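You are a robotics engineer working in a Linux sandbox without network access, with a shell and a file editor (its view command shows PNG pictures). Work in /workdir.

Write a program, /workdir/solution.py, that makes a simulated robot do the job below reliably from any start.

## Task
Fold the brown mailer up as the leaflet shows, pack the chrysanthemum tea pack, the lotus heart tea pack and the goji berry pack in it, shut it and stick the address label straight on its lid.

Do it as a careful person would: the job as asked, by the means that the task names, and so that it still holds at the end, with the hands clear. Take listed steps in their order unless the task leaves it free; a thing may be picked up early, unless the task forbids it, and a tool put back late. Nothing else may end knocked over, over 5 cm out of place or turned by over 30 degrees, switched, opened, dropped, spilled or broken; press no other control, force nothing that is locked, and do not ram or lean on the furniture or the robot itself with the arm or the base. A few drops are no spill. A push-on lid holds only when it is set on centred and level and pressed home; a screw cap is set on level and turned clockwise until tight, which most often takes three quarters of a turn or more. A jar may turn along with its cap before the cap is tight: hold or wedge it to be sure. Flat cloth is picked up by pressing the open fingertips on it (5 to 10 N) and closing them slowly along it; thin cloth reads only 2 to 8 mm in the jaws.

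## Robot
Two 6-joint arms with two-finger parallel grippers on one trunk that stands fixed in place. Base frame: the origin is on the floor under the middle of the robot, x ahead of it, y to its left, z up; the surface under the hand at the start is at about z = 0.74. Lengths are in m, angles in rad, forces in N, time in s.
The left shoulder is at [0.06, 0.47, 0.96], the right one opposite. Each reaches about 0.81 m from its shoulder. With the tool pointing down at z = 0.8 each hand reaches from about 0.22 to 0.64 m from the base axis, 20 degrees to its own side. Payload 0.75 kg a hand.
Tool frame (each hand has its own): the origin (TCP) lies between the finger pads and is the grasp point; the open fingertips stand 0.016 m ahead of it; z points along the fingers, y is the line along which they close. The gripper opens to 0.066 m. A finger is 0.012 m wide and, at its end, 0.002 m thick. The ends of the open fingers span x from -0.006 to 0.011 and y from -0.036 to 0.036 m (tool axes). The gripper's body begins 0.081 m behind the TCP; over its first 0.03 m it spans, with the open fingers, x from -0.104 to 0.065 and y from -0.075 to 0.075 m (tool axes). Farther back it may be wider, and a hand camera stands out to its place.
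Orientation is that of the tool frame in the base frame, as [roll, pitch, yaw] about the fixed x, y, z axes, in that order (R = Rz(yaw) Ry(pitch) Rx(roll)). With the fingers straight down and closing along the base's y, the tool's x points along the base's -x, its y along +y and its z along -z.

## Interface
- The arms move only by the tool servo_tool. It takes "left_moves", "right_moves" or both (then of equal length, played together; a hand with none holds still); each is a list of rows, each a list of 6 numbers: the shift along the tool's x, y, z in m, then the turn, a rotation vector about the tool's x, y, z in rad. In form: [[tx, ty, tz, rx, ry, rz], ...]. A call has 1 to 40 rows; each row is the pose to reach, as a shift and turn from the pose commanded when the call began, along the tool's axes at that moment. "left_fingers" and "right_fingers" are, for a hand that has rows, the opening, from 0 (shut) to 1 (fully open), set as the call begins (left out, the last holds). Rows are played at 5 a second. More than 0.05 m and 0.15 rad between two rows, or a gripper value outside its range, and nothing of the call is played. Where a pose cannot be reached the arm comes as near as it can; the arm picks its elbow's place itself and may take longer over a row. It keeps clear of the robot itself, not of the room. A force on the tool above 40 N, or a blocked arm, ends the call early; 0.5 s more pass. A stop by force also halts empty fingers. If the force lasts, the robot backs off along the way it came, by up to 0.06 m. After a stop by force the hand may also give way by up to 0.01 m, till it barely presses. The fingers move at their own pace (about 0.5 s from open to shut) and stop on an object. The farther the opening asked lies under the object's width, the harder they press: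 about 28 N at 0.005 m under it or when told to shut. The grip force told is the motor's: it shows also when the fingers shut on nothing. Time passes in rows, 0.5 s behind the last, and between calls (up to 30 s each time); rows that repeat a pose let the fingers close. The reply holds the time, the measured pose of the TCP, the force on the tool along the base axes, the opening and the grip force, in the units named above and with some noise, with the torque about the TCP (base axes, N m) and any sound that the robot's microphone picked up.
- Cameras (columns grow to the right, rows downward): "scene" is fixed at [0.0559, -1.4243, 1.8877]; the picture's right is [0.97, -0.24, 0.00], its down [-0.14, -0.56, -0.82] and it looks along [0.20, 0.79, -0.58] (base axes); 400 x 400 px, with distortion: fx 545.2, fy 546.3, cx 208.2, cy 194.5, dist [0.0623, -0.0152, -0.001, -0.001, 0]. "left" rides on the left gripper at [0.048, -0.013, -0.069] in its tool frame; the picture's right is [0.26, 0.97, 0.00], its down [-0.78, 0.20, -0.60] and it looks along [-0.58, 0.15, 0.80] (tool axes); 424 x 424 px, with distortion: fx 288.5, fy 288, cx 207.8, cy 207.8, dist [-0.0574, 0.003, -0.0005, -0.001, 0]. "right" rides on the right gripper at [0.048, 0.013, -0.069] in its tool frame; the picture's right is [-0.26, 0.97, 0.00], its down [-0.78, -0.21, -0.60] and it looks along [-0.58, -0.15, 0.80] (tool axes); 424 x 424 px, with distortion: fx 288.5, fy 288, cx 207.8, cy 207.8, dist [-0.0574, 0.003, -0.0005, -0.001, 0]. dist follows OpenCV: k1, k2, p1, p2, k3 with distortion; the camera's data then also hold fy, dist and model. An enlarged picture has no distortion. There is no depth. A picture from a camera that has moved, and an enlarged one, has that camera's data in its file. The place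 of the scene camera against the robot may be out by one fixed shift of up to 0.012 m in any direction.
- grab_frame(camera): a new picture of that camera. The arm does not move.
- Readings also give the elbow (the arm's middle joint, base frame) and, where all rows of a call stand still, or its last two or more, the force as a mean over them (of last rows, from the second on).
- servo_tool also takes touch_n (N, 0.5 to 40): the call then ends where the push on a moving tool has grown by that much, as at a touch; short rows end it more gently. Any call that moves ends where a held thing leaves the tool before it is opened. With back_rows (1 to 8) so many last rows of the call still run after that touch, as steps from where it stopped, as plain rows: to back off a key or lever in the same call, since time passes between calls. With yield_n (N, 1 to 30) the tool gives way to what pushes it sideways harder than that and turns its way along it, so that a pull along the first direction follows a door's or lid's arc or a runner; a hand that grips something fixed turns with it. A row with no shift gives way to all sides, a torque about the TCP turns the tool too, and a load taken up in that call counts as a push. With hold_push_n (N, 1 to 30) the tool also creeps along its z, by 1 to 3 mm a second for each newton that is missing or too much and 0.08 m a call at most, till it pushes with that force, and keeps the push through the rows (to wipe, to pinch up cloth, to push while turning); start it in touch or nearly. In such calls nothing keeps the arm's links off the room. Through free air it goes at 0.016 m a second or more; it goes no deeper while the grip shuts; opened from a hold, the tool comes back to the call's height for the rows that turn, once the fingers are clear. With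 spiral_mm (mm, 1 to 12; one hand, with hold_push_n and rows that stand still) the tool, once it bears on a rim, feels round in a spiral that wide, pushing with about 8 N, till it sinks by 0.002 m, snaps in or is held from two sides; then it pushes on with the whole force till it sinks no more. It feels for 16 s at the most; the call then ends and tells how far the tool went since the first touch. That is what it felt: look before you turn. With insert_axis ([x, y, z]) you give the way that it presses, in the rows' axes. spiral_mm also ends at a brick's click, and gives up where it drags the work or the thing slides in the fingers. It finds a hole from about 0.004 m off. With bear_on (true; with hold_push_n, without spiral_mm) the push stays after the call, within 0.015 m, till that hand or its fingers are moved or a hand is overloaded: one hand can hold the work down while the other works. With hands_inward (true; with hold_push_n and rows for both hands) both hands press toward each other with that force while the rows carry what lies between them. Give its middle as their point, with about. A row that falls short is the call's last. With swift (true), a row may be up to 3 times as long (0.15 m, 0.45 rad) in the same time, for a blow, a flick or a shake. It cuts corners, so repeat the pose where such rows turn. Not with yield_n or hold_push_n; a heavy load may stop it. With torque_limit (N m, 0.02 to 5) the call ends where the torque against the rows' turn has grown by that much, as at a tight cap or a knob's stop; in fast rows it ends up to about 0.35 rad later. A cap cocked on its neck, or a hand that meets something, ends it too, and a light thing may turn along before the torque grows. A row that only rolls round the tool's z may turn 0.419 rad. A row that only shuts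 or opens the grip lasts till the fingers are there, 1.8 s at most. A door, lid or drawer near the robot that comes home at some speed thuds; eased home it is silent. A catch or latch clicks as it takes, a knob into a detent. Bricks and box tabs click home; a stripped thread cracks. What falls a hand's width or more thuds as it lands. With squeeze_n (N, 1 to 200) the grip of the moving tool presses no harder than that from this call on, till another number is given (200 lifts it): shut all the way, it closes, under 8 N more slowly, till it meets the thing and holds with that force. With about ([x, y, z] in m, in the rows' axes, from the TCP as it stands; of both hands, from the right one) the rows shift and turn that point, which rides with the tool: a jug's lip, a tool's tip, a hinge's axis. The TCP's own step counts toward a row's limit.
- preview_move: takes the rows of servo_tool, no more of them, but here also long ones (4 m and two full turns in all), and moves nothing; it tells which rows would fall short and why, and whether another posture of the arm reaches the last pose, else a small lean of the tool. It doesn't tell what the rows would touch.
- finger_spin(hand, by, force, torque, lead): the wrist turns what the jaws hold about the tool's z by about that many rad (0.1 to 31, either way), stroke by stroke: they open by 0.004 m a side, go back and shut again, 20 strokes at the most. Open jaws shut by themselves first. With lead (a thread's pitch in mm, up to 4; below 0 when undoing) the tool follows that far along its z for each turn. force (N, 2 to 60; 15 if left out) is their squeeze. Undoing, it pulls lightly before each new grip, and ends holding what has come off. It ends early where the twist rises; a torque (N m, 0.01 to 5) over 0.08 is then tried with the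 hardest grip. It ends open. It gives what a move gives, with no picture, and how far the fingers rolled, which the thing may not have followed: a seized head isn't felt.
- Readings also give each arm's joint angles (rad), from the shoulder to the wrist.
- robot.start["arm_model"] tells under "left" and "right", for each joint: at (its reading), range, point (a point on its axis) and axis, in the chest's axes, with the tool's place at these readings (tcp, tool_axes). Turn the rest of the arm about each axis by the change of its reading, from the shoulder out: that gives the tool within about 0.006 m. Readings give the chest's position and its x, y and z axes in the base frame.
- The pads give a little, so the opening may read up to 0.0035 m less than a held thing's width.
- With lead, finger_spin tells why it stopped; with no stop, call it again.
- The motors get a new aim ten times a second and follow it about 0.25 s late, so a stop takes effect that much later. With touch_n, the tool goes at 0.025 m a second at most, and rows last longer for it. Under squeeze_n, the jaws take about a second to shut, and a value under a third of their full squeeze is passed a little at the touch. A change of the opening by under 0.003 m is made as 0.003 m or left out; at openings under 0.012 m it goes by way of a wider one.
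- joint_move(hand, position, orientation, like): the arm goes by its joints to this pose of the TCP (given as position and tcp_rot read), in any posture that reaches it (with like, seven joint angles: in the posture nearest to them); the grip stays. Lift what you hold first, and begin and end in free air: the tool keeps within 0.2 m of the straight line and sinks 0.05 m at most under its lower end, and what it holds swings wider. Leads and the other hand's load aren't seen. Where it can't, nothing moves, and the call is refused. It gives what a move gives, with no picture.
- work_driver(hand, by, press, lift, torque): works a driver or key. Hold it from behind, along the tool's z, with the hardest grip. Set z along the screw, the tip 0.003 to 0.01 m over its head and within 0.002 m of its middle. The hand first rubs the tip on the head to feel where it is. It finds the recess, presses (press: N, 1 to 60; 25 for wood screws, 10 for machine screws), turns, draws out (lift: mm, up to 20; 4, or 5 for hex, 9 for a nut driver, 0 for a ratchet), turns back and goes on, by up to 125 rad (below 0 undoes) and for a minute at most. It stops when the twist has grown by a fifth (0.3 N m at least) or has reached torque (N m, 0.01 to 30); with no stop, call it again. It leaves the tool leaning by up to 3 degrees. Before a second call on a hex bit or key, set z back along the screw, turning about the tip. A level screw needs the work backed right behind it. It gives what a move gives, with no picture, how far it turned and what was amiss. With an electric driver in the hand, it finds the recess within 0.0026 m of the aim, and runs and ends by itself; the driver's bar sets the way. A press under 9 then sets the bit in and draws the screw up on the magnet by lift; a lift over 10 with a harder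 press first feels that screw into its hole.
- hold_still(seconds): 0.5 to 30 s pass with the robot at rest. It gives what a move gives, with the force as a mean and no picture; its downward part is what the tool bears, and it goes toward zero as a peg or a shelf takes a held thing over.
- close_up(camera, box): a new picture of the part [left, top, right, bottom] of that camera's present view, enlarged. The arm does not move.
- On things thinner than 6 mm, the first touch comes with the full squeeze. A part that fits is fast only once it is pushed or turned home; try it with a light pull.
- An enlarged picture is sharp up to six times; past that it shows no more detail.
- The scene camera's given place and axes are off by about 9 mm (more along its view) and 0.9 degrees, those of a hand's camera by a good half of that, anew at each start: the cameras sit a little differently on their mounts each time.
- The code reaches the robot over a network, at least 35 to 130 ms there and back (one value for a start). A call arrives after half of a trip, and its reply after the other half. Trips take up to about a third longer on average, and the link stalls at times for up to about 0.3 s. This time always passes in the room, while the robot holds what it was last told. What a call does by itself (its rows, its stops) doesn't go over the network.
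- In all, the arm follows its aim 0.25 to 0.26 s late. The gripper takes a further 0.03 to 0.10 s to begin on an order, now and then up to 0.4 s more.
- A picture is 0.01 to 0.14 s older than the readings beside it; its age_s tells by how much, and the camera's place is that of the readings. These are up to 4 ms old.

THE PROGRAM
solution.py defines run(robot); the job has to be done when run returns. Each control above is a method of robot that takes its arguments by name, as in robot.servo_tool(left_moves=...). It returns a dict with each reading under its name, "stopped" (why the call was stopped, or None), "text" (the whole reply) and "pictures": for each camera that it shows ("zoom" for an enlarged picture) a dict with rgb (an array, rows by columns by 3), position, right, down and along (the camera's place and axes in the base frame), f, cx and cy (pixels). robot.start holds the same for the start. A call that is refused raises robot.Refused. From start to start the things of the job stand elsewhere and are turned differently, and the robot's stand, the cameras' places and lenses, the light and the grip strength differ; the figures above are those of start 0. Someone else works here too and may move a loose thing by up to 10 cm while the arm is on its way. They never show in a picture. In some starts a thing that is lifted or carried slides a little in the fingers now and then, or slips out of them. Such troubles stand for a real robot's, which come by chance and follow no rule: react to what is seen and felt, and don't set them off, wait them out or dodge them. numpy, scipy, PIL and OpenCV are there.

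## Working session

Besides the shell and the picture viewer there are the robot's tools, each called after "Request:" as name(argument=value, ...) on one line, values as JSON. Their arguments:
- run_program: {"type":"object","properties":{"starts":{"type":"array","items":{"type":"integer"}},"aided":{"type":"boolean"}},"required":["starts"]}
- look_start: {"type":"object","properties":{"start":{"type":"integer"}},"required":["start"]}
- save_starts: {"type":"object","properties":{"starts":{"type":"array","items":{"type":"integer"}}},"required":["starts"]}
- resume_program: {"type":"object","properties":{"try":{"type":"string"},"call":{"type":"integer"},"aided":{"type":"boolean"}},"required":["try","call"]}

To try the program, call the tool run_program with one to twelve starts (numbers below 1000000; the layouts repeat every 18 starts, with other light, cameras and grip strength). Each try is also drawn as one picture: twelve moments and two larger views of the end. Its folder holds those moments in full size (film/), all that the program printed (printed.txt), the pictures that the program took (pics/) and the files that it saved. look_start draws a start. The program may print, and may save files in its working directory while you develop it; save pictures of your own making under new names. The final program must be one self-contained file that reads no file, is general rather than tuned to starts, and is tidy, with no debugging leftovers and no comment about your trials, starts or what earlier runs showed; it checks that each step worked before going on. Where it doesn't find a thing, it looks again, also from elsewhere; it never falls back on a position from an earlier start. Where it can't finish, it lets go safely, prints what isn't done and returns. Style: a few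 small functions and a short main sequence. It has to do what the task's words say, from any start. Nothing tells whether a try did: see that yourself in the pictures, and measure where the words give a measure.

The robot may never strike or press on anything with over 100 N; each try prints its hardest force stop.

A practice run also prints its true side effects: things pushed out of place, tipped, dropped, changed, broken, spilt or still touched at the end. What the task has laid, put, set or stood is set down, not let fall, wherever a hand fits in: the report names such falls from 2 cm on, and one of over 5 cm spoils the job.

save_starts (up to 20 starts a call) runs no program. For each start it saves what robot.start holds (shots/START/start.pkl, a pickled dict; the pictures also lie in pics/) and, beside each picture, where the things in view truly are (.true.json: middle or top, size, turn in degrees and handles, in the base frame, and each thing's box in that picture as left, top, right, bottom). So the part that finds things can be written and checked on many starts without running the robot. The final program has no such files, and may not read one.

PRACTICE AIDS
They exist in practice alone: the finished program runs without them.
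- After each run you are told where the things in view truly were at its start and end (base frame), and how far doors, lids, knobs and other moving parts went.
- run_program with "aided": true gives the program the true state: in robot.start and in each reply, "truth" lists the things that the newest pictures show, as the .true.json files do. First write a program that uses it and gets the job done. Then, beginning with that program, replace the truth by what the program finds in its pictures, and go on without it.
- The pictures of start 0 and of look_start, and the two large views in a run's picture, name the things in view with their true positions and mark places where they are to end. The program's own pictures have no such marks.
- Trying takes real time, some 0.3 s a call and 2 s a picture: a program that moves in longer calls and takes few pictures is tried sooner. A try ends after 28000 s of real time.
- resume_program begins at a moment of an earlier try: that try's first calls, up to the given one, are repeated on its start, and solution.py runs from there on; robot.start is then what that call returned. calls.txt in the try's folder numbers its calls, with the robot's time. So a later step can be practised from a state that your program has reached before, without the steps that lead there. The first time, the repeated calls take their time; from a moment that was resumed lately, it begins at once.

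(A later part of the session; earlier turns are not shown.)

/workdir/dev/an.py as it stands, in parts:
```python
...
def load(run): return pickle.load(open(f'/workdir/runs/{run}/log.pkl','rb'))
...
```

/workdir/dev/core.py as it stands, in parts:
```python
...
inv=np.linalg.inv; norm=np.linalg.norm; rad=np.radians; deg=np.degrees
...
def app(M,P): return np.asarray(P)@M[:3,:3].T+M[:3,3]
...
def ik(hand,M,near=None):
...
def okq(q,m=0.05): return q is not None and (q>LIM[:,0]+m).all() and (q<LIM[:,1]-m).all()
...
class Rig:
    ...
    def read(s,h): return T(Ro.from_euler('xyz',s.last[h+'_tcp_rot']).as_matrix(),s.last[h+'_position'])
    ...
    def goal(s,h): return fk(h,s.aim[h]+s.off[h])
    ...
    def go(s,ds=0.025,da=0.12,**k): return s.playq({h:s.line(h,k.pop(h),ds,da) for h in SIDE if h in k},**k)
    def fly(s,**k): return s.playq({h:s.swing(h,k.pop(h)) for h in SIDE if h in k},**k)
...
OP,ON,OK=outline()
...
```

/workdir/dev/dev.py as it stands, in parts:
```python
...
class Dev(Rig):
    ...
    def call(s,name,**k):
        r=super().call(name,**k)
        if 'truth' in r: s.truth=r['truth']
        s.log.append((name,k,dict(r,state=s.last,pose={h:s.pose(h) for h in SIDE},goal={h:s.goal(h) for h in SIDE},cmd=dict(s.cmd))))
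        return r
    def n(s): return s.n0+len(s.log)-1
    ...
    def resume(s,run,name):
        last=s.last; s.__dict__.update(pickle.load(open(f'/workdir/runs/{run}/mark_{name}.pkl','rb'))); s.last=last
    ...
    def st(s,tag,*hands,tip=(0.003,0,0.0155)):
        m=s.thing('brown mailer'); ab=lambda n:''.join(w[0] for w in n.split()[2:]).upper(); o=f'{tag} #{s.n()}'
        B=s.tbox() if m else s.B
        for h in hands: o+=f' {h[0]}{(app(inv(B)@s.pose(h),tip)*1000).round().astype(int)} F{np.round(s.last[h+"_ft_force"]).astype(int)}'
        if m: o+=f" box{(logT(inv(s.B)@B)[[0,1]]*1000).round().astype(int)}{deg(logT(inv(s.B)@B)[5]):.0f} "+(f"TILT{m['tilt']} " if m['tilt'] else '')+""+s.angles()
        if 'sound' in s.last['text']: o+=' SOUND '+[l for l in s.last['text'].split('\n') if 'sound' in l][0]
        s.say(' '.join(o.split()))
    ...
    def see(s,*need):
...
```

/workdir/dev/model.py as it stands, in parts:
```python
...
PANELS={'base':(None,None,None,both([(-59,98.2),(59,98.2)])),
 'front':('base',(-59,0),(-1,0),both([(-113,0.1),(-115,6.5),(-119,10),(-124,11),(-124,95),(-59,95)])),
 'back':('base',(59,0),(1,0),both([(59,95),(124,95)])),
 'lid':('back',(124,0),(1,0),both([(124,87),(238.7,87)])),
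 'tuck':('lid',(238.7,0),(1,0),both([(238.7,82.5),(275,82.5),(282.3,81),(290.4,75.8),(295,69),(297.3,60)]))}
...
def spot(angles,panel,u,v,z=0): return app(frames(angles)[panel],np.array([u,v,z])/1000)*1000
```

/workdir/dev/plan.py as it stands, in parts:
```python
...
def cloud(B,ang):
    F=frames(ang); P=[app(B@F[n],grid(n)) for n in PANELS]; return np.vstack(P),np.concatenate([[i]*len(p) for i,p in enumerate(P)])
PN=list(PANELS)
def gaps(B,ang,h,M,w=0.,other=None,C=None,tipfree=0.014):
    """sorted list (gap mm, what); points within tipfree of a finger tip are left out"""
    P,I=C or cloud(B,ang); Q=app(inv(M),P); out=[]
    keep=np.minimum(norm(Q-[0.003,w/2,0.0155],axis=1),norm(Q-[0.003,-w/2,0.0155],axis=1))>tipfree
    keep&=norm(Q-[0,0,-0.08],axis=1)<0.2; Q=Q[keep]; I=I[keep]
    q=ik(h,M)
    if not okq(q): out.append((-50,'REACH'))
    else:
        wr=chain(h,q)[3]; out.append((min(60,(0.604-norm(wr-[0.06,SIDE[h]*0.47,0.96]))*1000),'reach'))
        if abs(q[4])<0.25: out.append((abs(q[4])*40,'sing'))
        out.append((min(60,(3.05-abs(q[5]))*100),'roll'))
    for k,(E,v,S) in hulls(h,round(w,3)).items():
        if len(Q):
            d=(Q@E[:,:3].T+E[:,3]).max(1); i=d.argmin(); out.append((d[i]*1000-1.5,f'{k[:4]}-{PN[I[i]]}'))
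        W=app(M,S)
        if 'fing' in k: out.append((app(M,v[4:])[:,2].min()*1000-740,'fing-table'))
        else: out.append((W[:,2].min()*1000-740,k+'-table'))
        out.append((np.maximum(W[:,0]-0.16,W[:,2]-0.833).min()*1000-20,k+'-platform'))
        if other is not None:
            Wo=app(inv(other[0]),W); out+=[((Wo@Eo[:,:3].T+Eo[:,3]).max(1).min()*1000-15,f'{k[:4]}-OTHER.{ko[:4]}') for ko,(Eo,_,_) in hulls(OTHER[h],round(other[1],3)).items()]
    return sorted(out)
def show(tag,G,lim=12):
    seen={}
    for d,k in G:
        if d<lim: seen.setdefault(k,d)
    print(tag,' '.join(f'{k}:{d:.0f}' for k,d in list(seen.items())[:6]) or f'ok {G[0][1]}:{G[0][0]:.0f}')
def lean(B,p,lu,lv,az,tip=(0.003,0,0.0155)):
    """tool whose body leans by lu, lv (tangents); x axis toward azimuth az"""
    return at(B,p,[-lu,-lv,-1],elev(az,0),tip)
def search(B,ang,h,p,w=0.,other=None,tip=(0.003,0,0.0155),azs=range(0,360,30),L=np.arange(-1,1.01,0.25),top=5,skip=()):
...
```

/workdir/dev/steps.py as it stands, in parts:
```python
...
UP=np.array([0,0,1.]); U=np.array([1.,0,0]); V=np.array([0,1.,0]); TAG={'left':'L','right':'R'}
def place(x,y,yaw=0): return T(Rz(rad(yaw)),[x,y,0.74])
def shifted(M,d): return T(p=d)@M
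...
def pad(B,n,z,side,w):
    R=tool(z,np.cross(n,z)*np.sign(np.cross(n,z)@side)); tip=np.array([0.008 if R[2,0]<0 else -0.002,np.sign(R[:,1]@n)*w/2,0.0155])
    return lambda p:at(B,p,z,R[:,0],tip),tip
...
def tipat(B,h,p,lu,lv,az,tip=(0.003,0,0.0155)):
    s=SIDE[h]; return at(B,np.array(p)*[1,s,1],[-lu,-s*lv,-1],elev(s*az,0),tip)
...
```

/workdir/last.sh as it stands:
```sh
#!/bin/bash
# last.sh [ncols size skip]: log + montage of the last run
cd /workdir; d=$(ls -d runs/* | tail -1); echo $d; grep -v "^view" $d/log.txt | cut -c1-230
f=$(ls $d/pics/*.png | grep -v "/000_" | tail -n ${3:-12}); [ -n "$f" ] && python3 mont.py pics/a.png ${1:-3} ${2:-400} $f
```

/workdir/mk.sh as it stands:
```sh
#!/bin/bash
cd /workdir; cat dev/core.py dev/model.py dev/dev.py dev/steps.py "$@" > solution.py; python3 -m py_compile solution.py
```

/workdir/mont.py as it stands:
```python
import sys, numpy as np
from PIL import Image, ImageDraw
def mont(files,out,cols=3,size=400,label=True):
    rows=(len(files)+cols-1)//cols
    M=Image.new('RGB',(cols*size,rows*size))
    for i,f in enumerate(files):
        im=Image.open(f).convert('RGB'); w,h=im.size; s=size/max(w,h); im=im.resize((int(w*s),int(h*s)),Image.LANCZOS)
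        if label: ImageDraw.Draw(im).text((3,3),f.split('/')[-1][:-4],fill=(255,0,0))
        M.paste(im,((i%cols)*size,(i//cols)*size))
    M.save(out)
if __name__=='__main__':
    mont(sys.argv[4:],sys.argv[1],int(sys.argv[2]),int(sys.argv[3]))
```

```bash
cd /workdir
cat > dev/p1.py <<'E'
from plan import *
exec(open('steps.py').read())
B=place(0.372,0); s=-1; h='right'; ang={'back':86,'bearL':-15,'bearR':-15}
c=np.array([-124,s*25,0]); P,tip=pad(B,-U,-UP+0.1*U-0.03*s*V,s*V,0.066)
M0=P(c); M1=P(spot({'front':70},'front',*c)-12*UP); print(M0[:3,:3])
show('prise',gaps(B,ang,h,M0,0.066)); show('prise',gaps(B,{**ang,'front':70},h,M1,0.066))
for u,v in ((10,20),(25,20),(10,40)):
  for M,a in ((M1,70),):
    print(u,v); search(B,{**ang,'front':a},'left',[u,v,3],other=(M,0.066),azs=range(0,360,45),L=np.arange(-.9,.91,.15),top=4)
E
cd dev; python3 p1.py
```

```text
[[ 0.   -1.    0.1 ]
 [-1.    0.    0.03]
 [-0.03 -0.1  -0.99]]
prise fing-base:7 fing-front:7
prise fing-front:2
10 20
  -5 az0 lu-0.15 lv0.90 d405-fearL:-5 cam-back:-2 rail-OTHER.d405:-1 moto-OTHER.d405:-0 fing-base:3 rail-OTHER.fing:4
  -7 az270 lu-0.30 lv0.75 rail-fearL:-7 moto-OTHER.d405:-6 cam-OTHER.fing:-0 fing-base:1 wris-OTHER.d405:4 sing:8
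  -7 az225 lu-0.30 lv0.90 moto-OTHER.d405:-7 d405-bearL:-1 rail-fearL:-1 fing-base:1 wris-OTHER.d405:9 rail-OTHER.fing:9
  -8 az315 lu0.00 lv0.75 cam-lid:-8 d405-fearL:-7 rail-bearL:-4 rail-OTHER.d405:-2 rail-OTHER.fing:-2 fing-base:1
25 20
  -4 az0 lu0.00 lv0.90 cam-bearL:-4 d405-fearL:-0 moto-OTHER.d405:2 fing-base:4 moto-wingL:6 rail-OTHER.fing:7
  -4 az180 lu-0.75 lv0.90 cam-front:-4 d405-wingL:-4 moto-OTHER.d405:-3 rail-OTHER.fing:-0 fing-base:0 wris-OTHER.d405:2
  -5 az270 lu-0.45 lv0.90 rail-wingL:-5 fing-base:-0 d405-topL:0 moto-OTHER.d405:2 d405-table:2 cam-OTHER.fing:7
  -6 az225 lu-0.30 lv0.90 d405-bearL:-6 moto-OTHER.d405:-2 rail-lid:-2 fing-base:3 wris-OTHER.d405:9 moto-wingL:9
10 40
  -0 az225 lu-0.30 lv0.90 rail-fearL:-0 fing-base:2 moto-OTHER.d405:4 d405-bearL:11 rail-OTHER.d405:12 moto-fearL:14
  -2 az0 lu-0.15 lv0.75 rail-OTHER.d405:-2 moto-OTHER.d405:-1 cam-wingL:-1 d405-fearL:-0 fing-base:3 d405-OTHER.d405:10
  -6 az315 lu-0.15 lv0.60 moto-OTHER.d405:-6 d405-fearL:-4 rail-OTHER.d405:-1 cam-lid:1 fing-base:3 wris-OTHER.d405:3
  -7 az135 lu-0.45 lv0.90 cam-fearL:-7 moto-OTHER.d405:-4 d405-OTHER.d405:1 fing-base:2 d405-lid:2 rail-OTHER.d405:6
```

```bash
cd /workdir; cat > dev/p1.py <<'E'
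from plan import *
exec(open('steps.py').read())
B=place(0.372,0); s=-1; h='right'; ang={'back':86,'bearL':-15,'bearR':-15}
c=np.array([-124,s*25,0]); P,tip=pad(B,-U,-UP+0.1*U-0.1*s*V,-s*V,0.066)
M0=P(c); M1=P(spot({'front':62},'front',*c)-12*UP); print(M0[:3,:3],tip)
show('prise',gaps(B,ang,h,M0,0.066)); show('prise',gaps(B,{**ang,'front':62},h,M1,0.066))
for u,v in ((10,20),(25,20),(0,20)):
  for M,a in ((M1,62),):
    print(u,v); search(B,{**ang,'front':a},'left',[u,v,3],other=(M,0.066),azs=range(0,360,45),L=np.arange(-.9,.91,.15),top=4)
print('fold')
H=lean(B,[0,185,3],0,0.45,270)
for a,v in ((40,60),(90,60),(120,60),(148,60)):
    A={**ang,'front':a,'fearL':-25*(a>140),'fearR':-25*(a>140)}; show(f'holder {a}',gaps(B,A,'left',H,0.066))
    if a>80: search(B,A,'right',spot(A,'front',-116,v,-1),other=(H,0.066),azs=range(0,360,45),L=np.arange(-.9,.91,.15),top=4)
E
cd dev; python3 p1.py
```

```text
[[ 0.    1.    0.1 ]
 [ 1.   -0.01  0.1 ]
 [ 0.1   0.1  -0.99]] [-0.   -0.03  0.02]
prise fing-front:6 fing-base:7
prise fing-front:2
10 20
  -1 az270 lu-0.30 lv0.60 cam-OTHER.cam:-1 rail-front:-0 fing-base:2 cam-OTHER.fing:2 moto-OTHER.cam:5 sing:7
  -1 az225 lu-0.30 lv0.90 d405-bearL:-1 fing-base:1 rail-fearL:2 cam-OTHER.cam:9 rail-OTHER.cam:12 moto-OTHER.cam:15
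  -3 az45 lu-0.30 lv0.90 d405-OTHER.cam:-3 rail-fearL:-1 fing-base:2 rail-OTHER.cam:7 moto-OTHER.cam:9 d405-OTHER.rail:12
  -5 az0 lu0.15 lv0.60 cam-lid:-5 rail-OTHER.fing:0 moto-wingL:2 rail-OTHER.rail:5 fing-base:5 wris-wingL:6
25 20
  0 az225 lu-0.45 lv0.90 d405-wingL:0 fing-base:2 rail-fearL:4 moto-OTHER.cam:12 rail-OTHER.cam:12 rail-table:14
  0 az270 lu-0.45 lv0.60 rail-wingL:0 cam-OTHER.fing:0 sing:2 fing-base:2 cam-OTHER.cam:4 moto-OTHER.cam:5
  -2 az45 lu-0.45 lv0.90 d405-OTHER.cam:-2 rail-fearL:1 fing-base:3 moto-OTHER.cam:5 rail-OTHER.cam:8 d405-front:8
  -3 az0 lu0.00 lv0.60 cam-lid:-3 rail-OTHER.fing:-0 fing-base:4 rail-OTHER.rail:4 moto-OTHER.cam:5 moto-wingL:6
0 20
  -0 az270 lu-0.15 lv0.60 rail-wingL:-0 fing-base:3 cam-OTHER.fing:3 moto-OTHER.cam:6 cam-OTHER.cam:7 rail-OTHER.cam:12
  -2 az225 lu-0.15 lv0.75 d405-bearL:-2 cam-OTHER.cam:1 fing-base:3 rail-fearL:4 moto-OTHER.cam:6 rail-OTHER.cam:11
  -7 az0 lu0.30 lv0.90 cam-back:-7 moto-wingL:-4 wris-wingL:-3 fing-base:3 rail-outerL:11 roll:11
  -8 az45 lu-0.30 lv0.90 rail-fearL:-8 d405-OTHER.cam:0 rail-OTHER.cam:1 fing-base:3 d405-OTHER.fing:9 moto-OTHER.cam:9
fold
holder 40 fing-innerL:6
holder 90 fing-innerL:6
  15 az180 lu-0.60 lv0.00 fing-front:5 cam-platform:20
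  13 az0 lu-0.15 lv0.00 fing-front:4
  12 az225 lu-0.45 lv-0.15 fing-front:4
  12 az135 lu-0.45 lv0.15 fing-front:4
holder 120 fing-innerL:6
  23 az225 lu-0.75 lv-0.30 fing-front:8
  23 az135 lu-0.75 lv0.15 fing-front:8
  22 az180 lu-0.90 lv0.00 fing-front:7
  21 az45 lu-0.45 lv-0.15 fing-front:7
holder 148 fing-innerL:6
  24 az135 lu-0.75 lv0.00 fing-front:8
  24 az315 lu-0.60 lv0.00 fing-front:8
  24 az225 lu-0.60 lv-0.15 fing-front:8
  23 az45 lu-0.60 lv0.00 fing-front:8
```

```bash
cd /workdir; cat > dev/p1.py <<'E'
from plan import *
exec(open('steps.py').read())
B=place(0.372,0); s=-1; h='right'; ang={'back':48}
c=np.array([-124,s*25,0]); P,tip=pad(B,-U,-UP+0.1*U-0.05*s*V,s*V,0.066)
M0=P(c); M1=P(spot({'front':72},'front',*c)-12*UP); P2,tip=pad(B,-U,-UP+0.1*U-0.1*s*V,-s*V,0.066); M2=P2(spot({'front':72},'front',*c)-12*UP)
for u,v in ((40,15),):
  for M,a in ((M1,72),(M2,72)):
    print(u,v); search(B,{**ang,'front':a},'left',[u,v,3],other=(M,0.066),azs=range(0,360,45),L=np.arange(-.9,.91,.15),top=4)
H=lean(B,[40,15,3],0.15,0.6,180)
for a,v in ((90,-40),(120,-40),(148,-40)):
    A={**ang,'front':a,'fearL':-25*(a>140),'fearR':-25*(a>140)}; show(f'holder {a}',gaps(B,A,'left',H,0.0))
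    if a>80: search(B,A,'right',spot(A,'front',-116,v,-1),other=(H,0.0),azs=range(0,360,45),L=np.arange(-.9,.91,.15),top=4)
E
cd dev; python3 p1.py
```

```text
40 15
  5 az270 lu0.00 lv0.45 fing-base:4 rail-wingL:5 moto-OTHER.rail:16 moto-OTHER.fing:17 cam-OTHER.rail:17 cam-OTHER.fing:17
  0 az315 lu-0.15 lv0.90 d405-fearL:0 fing-base:2 rail-bearL:4 rail-OTHER.fing:5 rail-OTHER.d405:9 moto-OTHER.d405:10
  0 az135 lu-0.15 lv0.90 rail-OTHER.fing:0 fing-base:2 rail-bearL:3 rail-OTHER.d405:8 rail-OTHER.rail:9 moto-OTHER.d405:11
  -1 az180 lu-0.30 lv0.90 moto-OTHER.d405:-1 rail-OTHER.fing:1 fing-base:3 d405-wingL:3 rail-OTHER.d405:8 wris-OTHER.d405:9
40 15
  6 az270 lu-0.15 lv0.75 fing-base:2 rail-wingL:8 d405-topL:9 cam-OTHER.fing:10 moto-OTHER.cam:16 d405-table:16
  6 az225 lu-0.45 lv0.90 fing-base:3 d405-bearL:6 rail-outerL:8 sing:9 moto-OTHER.cam:10 cam-OTHER.fing:14
  3 az180 lu-0.30 lv0.90 fing-base:3 d405-wingL:3 rail-OTHER.cam:4 rail-outerL:11 rail-OTHER.fing:14 moto-OTHER.cam:17
  1 az135 lu-0.60 lv0.90 rail-OTHER.cam:1 fing-base:2 moto-OTHER.cam:3 cam-front:5 sing:9 rail-front:10
holder 90 d405-lid:-21 fing-base:5 rail-bearL:6
  15 az180 lu-0.60 lv0.00 fing-front:5 cam-platform:20
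  12 az225 lu-0.45 lv-0.15 fing-front:4
  12 az0 lu-0.15 lv0.00 fing-front:4
  12 az315 lu-0.30 lv0.00 fing-front:4 d405-platform:16
holder 120 d405-lid:-21 fing-base:5 rail-bearL:6
  23 az135 lu-0.75 lv0.15 fing-front:8
  22 az225 lu-0.75 lv-0.45 fing-front:7
  21 az180 lu-0.90 lv0.00 fing-front:7
  21 az45 lu-0.45 lv-0.15 fing-front:7
holder 148 d405-lid:-21 fing-base:5 rail-bearL:6
  23 az45 lu-0.75 lv-0.15 fing-front:8
  22 az315 lu-0.60 lv-0.30 fing-front:7
  22 az135 lu-0.60 lv-0.30 fing-front:7
  22 az180 lu-0.60 lv-0.15 fing-front:7
```

```bash
cd /workdir; cat > dev/p1.py <<'E'
from plan import *
exec(open('steps.py').read())
B=place(0.372,0); s=-1; h='right'; ang={'back':45}
c=np.array([-124,s*25,0]); P,tip=pad(B,-U,-UP+0.1*U-0.05*s*V,s*V,0.066)
M1=P(spot({'front':72},'front',*c)-12*UP)
H=lean(B,[30,20,3],0,0.5,270)
show('prise',gaps(B,{**ang,'front':72},'left',H,0.,(M1,0.066)),20)
for az,lv in ((0,.45),(0,.3),(180,.3),(90,.45)):
 for a,v,lu in ((90,-40,-.2),(120,-45,-.2),(148,-45,-.2)):
    A={**ang,'front':a,'fearL':-25*(a>140),'fearR':-25*(a>140)}; M=lean(B,spot(A,'front',-116,v,-1),lu,-lv,az); show(f'{az} {lv} {a}',gaps(B,A,'right',M,0.0,(H,0.)),20)
show('H',gaps(B,A,'left',H,0.),20)
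E
cd dev; python3 p1.py
```

```text
prise fing-base:4 cam-OTHER.fing:7 moto-OTHER.d405:9 rail-lid:13 cam-OTHER.rail:16 wris-OTHER.d405:18
0 0.45 90 fing-front:-1 d405-platform:8
0 0.45 120 fing-front:2
0 0.45 148 fing-front:4
0 0.3 90 fing-front:1 d405-platform:14
0 0.3 120 fing-front:3
0 0.3 148 fing-front:6
180 0.3 90 fing-front:1
180 0.3 120 fing-front:3
180 0.3 148 fing-front:6 fing-OTHER.cam:17 rail-OTHER.cam:18
90 0.45 90 fing-front:-3
90 0.45 120 fing-front:0
90 0.45 148 fing-front:3
H fing-base:4 rail-lid:13 d405-fearL:18
```

```bash
cd /workdir; cat >> dev/plan.py <<'E'
def score(G,k=2.5): return min(min(d*(k if n.startswith('fing') and d>0 else 1) for d,n in G),25)
def path_search(B,keys,h,w=0.,other=None,tip=(0.003,0,0.0155),azs=range(0,360,30),L=np.arange(-.9,.91,.3),top=3,skip=()):
    """keys: list of (ang,p)"""
    R=[]; Cs=[cloud(B,a) for a,p in keys]
    for az in azs:
        row=[]
        for (ang,p),C in zip(keys,Cs):
            def f(lu,lv):
                M=lean(B,p,lu,lv,az,tip)
                if not okq(ik(h,M)) or np.hypot(lu,lv)>1.1: return -99,lu,lv,[]
                G=[g for g in gaps(B,ang,h,M,w,other,C) if not any(s in g[1] for s in skip)]; return score(G)-0.5*np.hypot(lu,lv),lu,lv,G
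            b=max((f(a,c) for a in L for c in L),key=lambda r:r[0])
            for d in (0.15,0.07): b=max([b]+[f(b[1]+i*d,b[2]+j*d) for i in (-1,0,1) for j in (-1,0,1) if i or j],key=lambda r:r[0])
            row.append(b)
        R.append((min(b[0] for b in row),az,row))
    for sc,az,row in sorted(R,key=lambda r:-r[0])[:top]:
        print(f'az{az} {sc:.0f}')
        for b in row: show(f'   {b[0]:.0f} ({b[1]:.2f},{b[2]:.2f})',b[3][:3],20)
E
cat > dev/p1.py <<'E'
from plan import *
B=place(0.372,0); ang={'back':88,'front':88,'bearL':-10,'bearR':-10,'fearL':-10,'fearR':-10}
path_search(B,[(ang,[-10,-40,3])],'right')
for ear,u in (('fearL',-73),('bearL',73)):
    keys=[({**ang,ear:a},spot({**ang,ear:a},ear,u,137,-2)) for a in (-10,45,90,120,148)]
    print(ear); path_search(B,keys,'left')
E
cd dev; time python3 p1.py
```

```text
az0 15
   15 (-0.15,-0.00) fing-base:6 cam-lid:18
az330 11
   11 (-0.00,-0.00) fing-base:7 fing-front:7 rail-lid:11
az90 10
   10 (-0.15,-0.00) fing-front:7 fing-base:8 rail-lid:10
fearL
az210 -0
   -0 (-0.75,-0.68) motor-platform:0 fing-fearL:0 rail-platform:3
   9 (-0.82,0.68) fing-fearL:4 wrist-platform:16
   7 (0.08,1.05) fing-fearL:3 rail-wingL:12
   7 (0.15,1.05) fing-fearL:3 rail-wingL:10
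   2 (0.15,1.05) fing-fearL:1 d405-bearL:3
az270 -2
   -2 (0.07,0.53) fing-fearL:-1
   9 (-0.75,0.75) fing-fearL:4
   8 (-0.00,0.98) fing-fearL:4 rail-wingL:11
   4 (0.30,0.97) fing-fearL:4 d405-innerL:4 rail-bearL:5
   -0 (0.15,1.05) fing-fearL:0 d405-innerL:3 rail-wingL:5
az240 -2
   -2 (-0.60,-0.90) fing-fearL:-2 rail-platform:-1 rail-front:1
   8 (-0.75,0.75) fing-fearL:3
   9 (-0.30,1.05) fing-fearL:4 rail-innerL:16
   4 (-0.08,1.05) fing-fearL:2 rail-wingL:8
   -0 (0.15,1.05) fing-fearL:0 rail-wingL:3
bearL
az240 1
   3 (0.90,0.60) fing-bearL:1 d405-table:9
   5 (0.90,0.60) fing-bearL:2 cam-wingL:9
   5 (-0.45,0.97) fing-bearL:2 rail-wingL:7
   2 (-0.45,0.60) fing-bearL:1 rail-wingL:2 sing:3
   1 (-0.53,0.07) fing-bearL:0 rail-lid:1
az60 0
   3 (0.90,0.60) fing-bearL:1
   2 (0.37,0.98) fing-bearL:1 d405-wingL:10
   2 (-0.38,0.97) fing-bearL:1 rail-wingL:4
   0 (-0.53,0.52) fing-bearL:0 rail-fearL:1 sing:3
   1 (-0.52,0.15) fing-bearL:1 rail-fearL:2
az120 -0
   -0 (0.90,0.60) fing-bearL:0 rail-wingL:14
   7 (0.45,0.90) fing-bearL:3 rail-wingL:8
   -0 (-0.30,0.75) fing-bearL:0 d405-wingL:0
   6 (-0.45,0.82) fing-bearL:3 rail-fearL:6
   -0 (-0.67,0.08) fing-bearL:-0 rail-front:-0 cam-fearL:2
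real	0m18.958s
user	0m17.996s
sys	0m0.745s
```

```bash
cd /workdir; python3 - <<'E'
s=open('dev/plan.py').read()
s=s.replace("Cs=[cloud(B,a) for a,p in keys]","Cs=[cloud(B,k[0]) for k in keys]").replace("for (ang,p),C in zip(keys,Cs):","for (ang,p,*sk),C in zip(keys,Cs):").replace("if not any(s in g[1] for s in skip)]; return","if not any(s in g[1] for s in list(skip)+sk)]; return")
open('dev/plan.py','w').write(s)
E
cat > dev/p1.py <<'E'
from plan import *
B=place(0.378,0); ang={'back':88,'front':88,'bearL':-10,'bearR':-10,'fearL':-10,'fearR':-10}
for ear,s in (('fearL',-1),('bearL',1)):
    keys=[({**ang,ear:a},spot({**ang,ear:a},ear,s*(59+z),140,-2))+(('fing-'+ear,) if a>50 else ()) for a,z in ((-5,16),(25,16),(50,22),(70,30),(90,38),(118,42))]
    print(ear); path_search(B,keys,'left',top=4)
E
cd dev; time python3 p1.py
```

```text
fearL
az180 3
   3 (-0.82,-0.15) fing-fearL:2 motor-platform:5
   6 (-0.97,0.45) fing-fearL:3 wrist-platform:9
   8 (-0.60,0.90) fing-fearL:3
   25 (-0.53,-0.00) ok d405-wingL:25
   25 (-0.60,-0.00) ok d405-wingL:28
   25 (-0.53,-0.00) ok d405-wingL:26
az90 1
   1 (-0.60,-0.00) fing-fearL:1 rail-platform:2
   9 (-0.83,0.67) fing-fearL:4 motor-platform:15
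   7 (-0.53,0.90) fing-fearL:3
   25 (-0.30,-0.00) ok rail-lid:29
   25 (-0.30,-0.00) ok rail-wingL:27
   25 (-0.30,-0.00) ok rail-lid:30
az270 1
   1 (-0.60,-0.60) fing-fearL:1 rail-platform:2 cam-front:2
   9 (-0.90,0.52) fing-fearL:4 motor-platform:10
   9 (-0.60,0.90) fing-fearL:4
   25 (-0.30,0.08) ok roll:25
   25 (-0.60,0.23) ok roll:25
   25 (-0.30,0.08) ok roll:25
az150 0
   0 (-0.75,-0.08) fing-fearL:0 motor-platform:1
   6 (-0.90,0.52) fing-fearL:3 motor-platform:7
   8 (-0.60,0.90) fing-fearL:3
   25 (-0.60,-0.00) ok d405-lid:27
   25 (-0.60,-0.00) ok d405-lid:26
   25 (-0.60,-0.00) ok d405-lid:27
bearL
az240 5
   5 (0.90,0.60) fing-bearL:2 d405-table:12
   10 (0.97,0.45) fing-bearL:4 cam-wingL:18
   5 (0.90,0.45) fing-bearL:3 rail-wingL:5
   21 (-0.67,0.83) ok rail-wingL:22
   18 (-0.60,-0.07) rail-wingL:18 cam-front:19
   22 (-0.75,-0.22) ok cam-front:23
az60 3
   5 (0.90,0.60) fing-bearL:2 d405-wingL:19
   4 (0.90,0.53) fing-bearL:3 d405-wingL:5
   3 (0.45,0.90) fing-bearL:1 d405-wingL:4
   21 (-0.67,0.83) ok rail-wingL:22
   19 (-0.60,-0.15) rail-lid:20
   24 (-0.75,-0.00) ok rail-lid:25
az150 1
   4 (0.90,0.60) fing-bearL:2 rail-wingL:11
   1 (0.60,0.90) fing-bearL:1 rail-wingL:2
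   3 (0.30,0.90) fing-bearL:1 rail-wingL:4
   13 (-0.53,0.90) d405-wingL:14 cam-fearL:15
   13 (-0.68,0.08) d405-lid:13 cam-fearL:15
   14 (-0.75,-0.00) d405-tuck:14 cam-front:15
az270 1
   1 (0.90,0.53) fing-bearL:0 rail-wingL:9
   10 (0.83,0.67) fing-bearL:4 rail-wingL:13
   10 (0.60,0.90) fing-bearL:4 cam-wingL:11
   22 (-0.67,0.83) ok rail-wingL:23
   25 (-0.68,0.22) ok rail-wingL:25
   24 (-0.90,-0.00) ok rail-fearL:25
real	0m20.832s
user	0m19.870s
sys	0m0.817s
```

```bash
cd /workdir; cat > dev/p1.py <<'E'
from plan import *
B=place(0.372,0); ang={'back':88,'front':88,'bearL':-10,'bearR':-10,'fearL':-10,'fearR':-10}; w=0.03
H=lean(B,[-10,-45,3],-0.15,-0.3,0); show('H',gaps(B,ang,'right',H),25)
def key(ear,s,a,z,lu,lv):
    A={**ang,ear:a}; p=spot(A,ear,s*(59+z),138,0); R=lean(B,p,lu,lv,270)[:3,:3]; tip=(0.008,s*np.sign(R[0,1])*w/2,0.0155)
    M=lean(B,p,lu,lv,270,tip); show(f'{ear} {a} {p.round()}',gaps(B,A,'left',M,w,(H,0.)),20)
for a,z in ((-30,14),(-5,14),(25,14),(50,16),(70,22),(90,30),(120,35)): key('fearL',-1,a,z,-0.1-0.2*(a>60),0.35)
for a,z,lu,lv in ((-30,16,0,.95),(-5,16,0,.95),(25,16,-.05,.95),(50,16,-.25,.95),(70,22,-.5,.85),(90,30,-.65,.5),(120,35,-.65,.25)): key('bearL',1,a,z,lu,lv)
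E
cd dev; time python3 p1.py
```

```text
H fing-base:5 rail-fearR:10 d405-fearR:16 cam-back:17
fearL -30 [-82. 131.  15.] fing-fearL:-4 fing-outerL:9
fearL -5 [-65. 138.  15.] fing-fearL:1 fing-outerL:10
fearL 25 [-43. 135.  16.] fing-fearL:3 fing-outerL:11
fearL 50 [-28. 124.  19.] fing-fearL:2 rail-wingL:8 fing-outerL:13
fearL 70 [-20. 111.  25.] fing-fearL:3 sing:9 rail-wingL:17
fearL 90 [-17.  96.  33.] fing-fearL:1 rail-wingL:14
fearL 120 [-22.  75.  38.] fing-fearL:-6 rail-wingL:16
bearL -30 [ 82. 131.  17.] fing-bearL:-5 cam-wingL:6 fing-outerL:7 d405-table:12
bearL -5 [ 65. 138.  17.] fing-bearL:-0 cam-wingL:5 fing-outerL:7 d405-table:13
bearL 25 [ 43. 135.  18.] fing-bearL:3 fing-outerL:7 cam-wingL:11 d405-table:12
bearL 50 [ 28. 124.  19.] fing-bearL:3 fing-outerL:4 d405-table:7
bearL 70 [ 20. 111.  25.] fing-fearL:2 fing-bearL:4 d405-table:18
bearL 90 [17. 96. 33.] fing-fearL:-11 fing-bearL:2 sing:9 rail-fearL:19
bearL 120 [22. 75. 38.] fing-front:-10 fing-bearL:1 cam-OTHER.rail:17 rail-fearL:17
real	0m0.622s
user	0m0.637s
sys	0m0.095s
```

```bash
cd /workdir; cat > dev/lay.py <<'E'
import json,glob,numpy as np
def things(s):
    T={}
    for f in glob.glob(f'/workdir/shots/{s}/pics/*.true.json'):
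        d=json.load(open(f)); d=d if isinstance(d,list) else d.get('things',d)
        for t in d: T[t['name']]=t
    return T
if __name__=='__main__':
    t=things(0); print({k:v for k,v in t.items() if 'mailer ' not in k and 'pack' not in k}); print(t['goji berry pack'])
    names=set()
    for s in range(18): names|=set(things(s))
    print([n for n in names if 'mailer' not in n])
E
python3 dev/lay.py
```

```text
{'brown mailer': {'name': 'brown mailer', 'centre': [0.306, -0.049, 0.741], 'size': [0.196, 0.118, 0.003], 'yaw': -76.0, 'tilt': 0, 'foot_top_z': [0.74, 0.743]}, 'address label': {'name': 'address label', 'centre': [0.323, -0.41, 0.815], 'size': [0.06, 0.085, 0.0], 'yaw': -99.0, 'tilt': 0, 'foot_top_z': [0.814, 0.816]}, 'tea board': {'name': 'tea board', 'centre': [0.426, 0.327, 0.744], 'size': [0.15, 0.27, 0.008], 'yaw': -85.0, 'tilt': 0, 'foot_top_z': [0.74, 0.748], 'box': [167, -20, 347, 187]}}
{'name': 'goji berry pack', 'centre': [0.514, 0.334, 0.756], 'size': [0.09, 0.045, 0.017], 'yaw': -83.0, 'tilt': 0, 'foot_top_z': [0.748, 0.765], 'box': [190, 130, 265, 175]}
['lotus heart tea pack', 'address label', 'tea board', 'chrysanthemum tea pack', 'goji berry pack']
```

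View /workdir/pics/lay0.png

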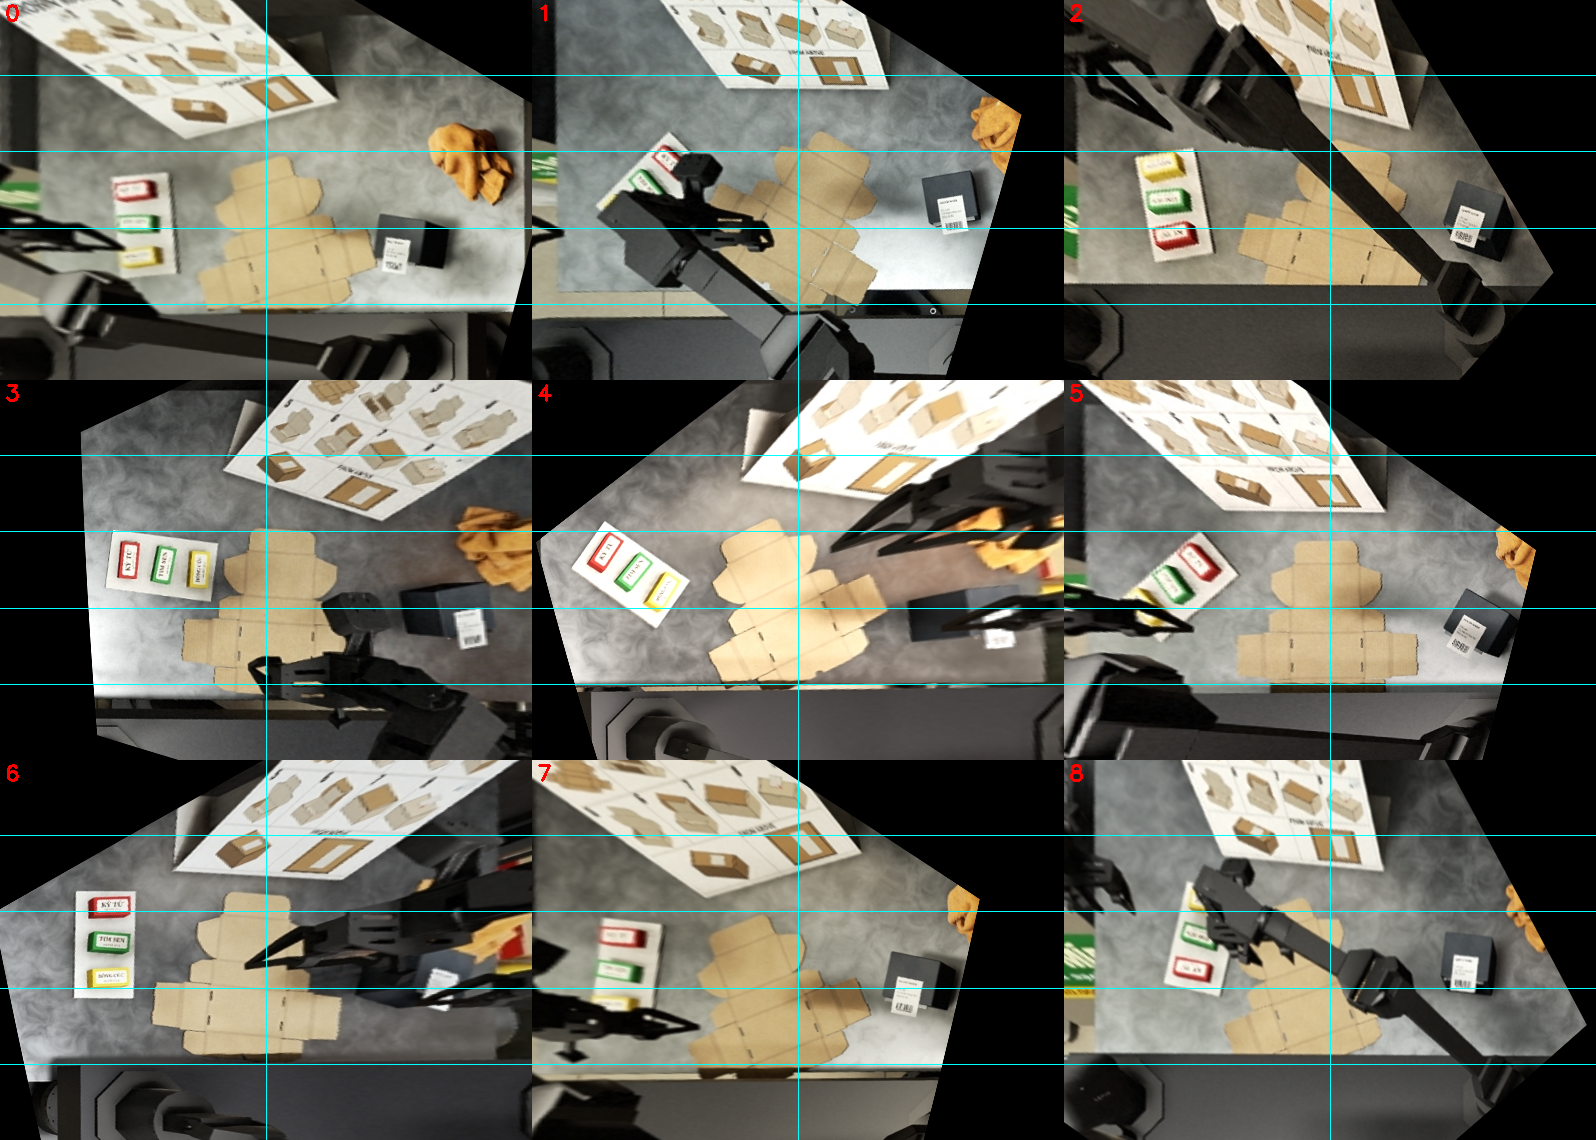

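```bash
cd /workdir; python3 - <<'E'
s=open('dev/plan.py').read()
s=s.replace("        if other is not None:","""        if ROOM:
            Wb=app(inv(B),W)*1000; out.append((np.maximum(ROOM[0]-np.abs(Wb[:,1]),Wb[:,2]-82).min(),k+'-feeder')); out.append((np.maximum(np.maximum(90-Wb[:,0],165-np.abs(Wb[:,1])),Wb[:,2]-25).min(),k+'-packs'))
        if other is not None:""").replace("PN=list(PANELS)","PN=list(PANELS); ROOM=[265]")
open('dev/plan.py','w').write(s)
E
cat > dev/p1.py <<'E'
from plan import *
B=place(0.365,0); ang={'back':88,'front':88,'bearL':-10,'bearR':-10,'fearL':65,'fearR':65}
ear='bearL'; s=1
keys=[({**ang,ear:a},spot({**ang,ear:a},ear,s*(59+z),138,-2))+(('fing-'+ear,) if a>40 else ()) for a,z in ((-10,18),(20,18),(45,22),(65,30))]
path_search(B,keys,'left',top=4)
keys=[({**ang,ear:b},spot({**ang,ear:a},ear,s*(59+z),136,-2),'fing-'+ear) for a,b,z in ((10,35,45),(60,60,42),(90,90,42),(120,120,42))]
path_search(B,keys,'left',top=4)
E
cd dev; time python3 p1.py
```

```text
az60 4
   4 (0.90,0.45) fing-bearL:2 finger1-packs:10
   4 (0.90,0.60) fing-bearL:2 d405-wingL:7
   23 (-0.90,0.53) ok rail-innerL:24
   24 (-0.83,0.67) ok rail-wingL:26
az150 2
   2 (0.75,0.30) fing-bearL:1 rail-wingL:9
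   3 (0.97,0.37) fing-bearL:2 rail-packs:4 rail-wingL:4
   19 (-0.83,0.45) rail-front:19 d405-wingL:19
   22 (-0.75,0.52) ok d405-wingL:22
az240 0
   0 (0.60,0.07) fing-bearL:0 rail-wingL:4
   2 (0.82,0.15) fing-bearL:1 rail-wingL:4
   13 (-0.83,0.15) cam-fearL:14 rail-wingL:18
   15 (-0.67,-0.07) roll:15 rail-wingL:18 cam-front:18
az90 0
   0 (0.90,0.45) fing-bearL:0 finger1-packs:6
   8 (0.75,0.68) fing-bearL:3 finger1-packs:8
   24 (-0.90,0.60) ok cam-innerL:25
   21 (-0.67,0.83) ok rail-wingL:21
az0 23
   23 (-0.83,0.38) ok d405-front:23
   25 (-0.83,0.23) ok cam-wingL:27
   25 (-0.68,-0.00) ok cam-wingL:26
   25 (-0.75,-0.00) ok cam-wingL:27
az60 22
   22 (-0.90,0.52) ok rail-wingL:23
   25 (-0.75,0.30) ok rail-wingL:25
   25 (-0.83,0.08) ok rail-front:27
   24 (-0.83,-0.00) ok rail-front:24
az240 21
   24 (-1.05,0.30) ok rail-wingL:25
   25 (-0.75,0.37) ok rail-wingL:26
   25 (-0.82,0.38) ok cam-front:25
   21 (-0.83,0.37) ok rail-wingL:22
az90 21
   23 (-0.90,0.60) ok rail-wingL:24
   25 (-0.75,0.30) ok rail-wingL:25
   25 (-0.75,0.08) ok rail-wingL:29
   21 (-0.75,0.22) ok cam-fearL:22
real	0m14.345s
user	0m13.938s
sys	0m0.378s
```

```bash
cd /workdir; cat > dev/e.py <<'E'
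def main(g):
    g.resume('026_start3','back'); h='right'; B=g.see('back','lid'); g.st('start')
    key=lambda a:tipat(B,h,spot({'back':a},'back',59+120,60,4),-0.85,0.3,-90)
    g.go(**{h:[shifted(g.goal(h),[-0.06,-0.02,0]),shifted(key(100),[0,-0.13,0]),key(100)]})
    for a in (72,60,45,30):
        g.go(**{h:[key(b) for b in np.linspace(95,a,4)]}); g.st(f'at {a}',h); g.call('hold_still',seconds=8); g.st('held')
        g.go(**{h:[key(b) for b in np.linspace(a,100,4)]}); g.call('hold_still',seconds=1); g.st('rest'); g.call('hold_still',seconds=5); g.st('rest later')
E
./mk.sh dev/e.py
```

```text
(no output)
```

Request:
resume_program(try="026_start3", call=81, aided=true)

```text
start 3: the program ran to its end; ended at 118 s after 1 calls; force stops 0; side effects: tp box left inner is still touched; picture: runs/029_start3/film.png
truly, at the start (base frame, m): brown mailer middle [0.328, -0.001, 0.741], turned -94.0 degrees; chrysanthemum tea pack middle [0.521, 0.203, 0.756], turned -4.0 degrees; brown mailer inside top [0.332, -0.001, 0.743], turned -94.0 degrees; lotus heart tea pack middle [0.532, 0.29, 0.756], turned -11.0 degrees; goji berry pack middle [0.543, 0.378, 0.756], turned -5.0 degrees; address label middle [0.382, -0.39, 0.815], turned -79.0 degrees; brown mailer left inner wall middle [0.34, 0.201, 0.742], turned to -0.0 degrees (shut 90.0, open 0.0); brown mailer left wall top middle [0.338, 0.165, 0.742], turned to -0.0 degrees (shut 90.0, open 0.0); brown mailer left outer wall middle [0.336, 0.13, 0.741], turned to 0.0 degrees (shut 90.0, open 0.0); brown mailer right front ear middle [0.23, -0.117, 0.741], turned to -0.0 degrees (shut 90.0, open 0.0); brown mailer right outer wall middle [0.32, -0.132, 0.741], turned to 0.0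 degrees (shut 90.0, open 0.0); brown mailer front wall middle [0.237, 0.005, 0.741], turned to 0.0 degrees (shut 90.0, open 0.0); brown mailer right wall top middle [0.318, -0.168, 0.741], turned to -0.0 degrees (shut 90.0, open 0.0); brown mailer left back ear middle [0.425, 0.114, 0.741], turned to 0.0 degrees (shut 90.0, open 0.0); brown mailer left front ear middle [0.245, 0.125, 0.741], turned to -0.0 degrees (shut 90.0, open 0.0); brown mailer right inner wall middle [0.316, -0.203, 0.741], turned to -0.0 degrees (shut 90.0, open 0.0)
truly, at the end (base frame, m): brown mailer middle [0.366, -0.029, 0.742], turned -92.0 degrees; chrysanthemum tea pack middle [0.521, 0.203, 0.756], turned -4.0 degrees; brown mailer inside top [0.37, -0.029, 0.743], turned -92.0 degrees; lotus heart tea pack middle [0.532, 0.29, 0.756], turned -11.0 degrees; goji berry pack middle [0.543, 0.378, 0.756], turned -5.0 degrees; address label middle [0.382, -0.39, 0.815], turned -79.0 degrees; brown mailer left inner wall middle [0.372, 0.173, 0.741], turned to 0.4 degrees (shut 90.0, open 0.0); brown mailer left outer wall middle [0.37, 0.102, 0.742], turned to -0.6 degrees (shut 90.0, open 0.0); brown mailer left back ear middle [0.44, 0.088, 0.772], turned to -17.3 degrees (shut 90.0, open 0.0); brown mailer right lid wing middle [0.434, -0.143, 0.864], turned to 1.3 degrees (shut 90.0, open 0.0); brown mailer left lid wing middle [0.442, 0.079, 0.864], turned to 0.0 degrees (shut 90.0, open 0.0); brown mailer right back ear middle [0.431, -0.152, 0.772], turned to -16.0 degrees (shut 90.0, open 0.0); label feeder middle [0.422, -0.383, 0.777], turned -79.0 degrees; brown mailer right inner wall middle [0.359, -0.231, 0.742], turned to 0.0 degrees (shut 90.0, open 0.0); tea board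 middle [0.532, 0.29, 0.744], turned -7.0 degrees; brown mailer right wall top middle [0.36, -0.196, 0.742], turned to 0.0 degrees (shut 90.0, open 0.0)
truly, parts that move: brown mailer left inner wall turns from 90 (shut) to 0 (open) degrees: -0 at the start, -0 to 0.4 on the way, 0.4 at the end; brown mailer left wall top turns from 90 (shut) to 0 (open) degrees: -0 at the start, -0.3 to 0.1 on the way, 0.1 at the end; brown mailer left outer wall turns from 90 (shut) to 0 (open) degrees: 0 at the start, -0.6 to 0 on the way, -0.6 at the end; brown mailer right front ear turns from 90 (shut) to 0 (open) degrees: -0 at the start, -0 to -0 on the way, -0 at the end; brown mailer right outer wall turns from 90 (shut) to 0 (open) degrees: 0 at the start, 0 to 0 on the way, 0 at the end; brown mailer front wall turns from 90 (shut) to 0 (open) degrees: 0 at the start, 0 to 0.4 on the way, 0.4 at the end; brown mailer right wall top turns from 90 (shut) to 0 (open) degrees: -0 at the start, -0 to -0 on the way, 0 at the end; brown mailer left back ear turns from 90 (shut) to 0 (open) degrees: 0 at the start, -32.2 to 0 on the way, -17.3 at the end
```

```bash
cd /workdir; ./last.sh 4 400 4
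```

```text
runs/029_start3
start #82 box[0 0]0 back=84 bearL=-17 bearR=-16 front=2
Traceback (most recent call last):
  File "solution.py", line 321, in run
    try: main(g)
         ~~~~^^^
  File "solution.py", line 406, in main
    g.go(**{h:[shifted(g.goal(h),[-0.06,-0.02,0]),shifted(key(100),[0,-0.13,0]),key(100)]})
    ~~~~^^^^^^^^^^^^^^^^^^^^^^^^^^^^^^^^^^^^^^^^^^^^^^^^^^^^^^^^^^^^^^^^^^^^^^^^^^^^^^^^^^^
  File "solution.py", line 104, in go
    def go(s,ds=0.025,da=0.12,**k): return s.playq({h:s.line(h,k.pop(h),ds,da) for h in SIDE if h in k},**k)
                                                      ~~~~~~^^^^^^^^^^^^^^^^^^
  File "solution.py", line 92, in line
    if q is None or not okq(q-s.off[h],0.0): raise Unreachable(f'{h} {M[:3,3]} {q}')
                                             ^^^^^^^^^^^^^^^^^^^^^^^^^^^^^^^^^^^^^^^
<run_path>.Unreachable: right [ 0.4   -0.227  0.873] [ 0.703  0.123  2.264 -0.944  0.215  3.102]
```

```bash
cd /workdir; python3 - <<'E'
s=open('dev/e.py').read()
s=s.replace("g.go(**{h:[shifted(g.goal(h),[-0.06,-0.02,0]),shifted(key(100),[0,-0.13,0]),key(100)]})","g.fly(**{h:[shifted(key(100),[0,-0.16,0]),shifted(key(100),[0,-0.08,0]),key(100)]})").replace("-0.85,0.3,-90","-0.85,0.3,180")
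open('dev/e.py','w').write(s)
E
./mk.sh dev/e.py
```

```text
(no output)
```

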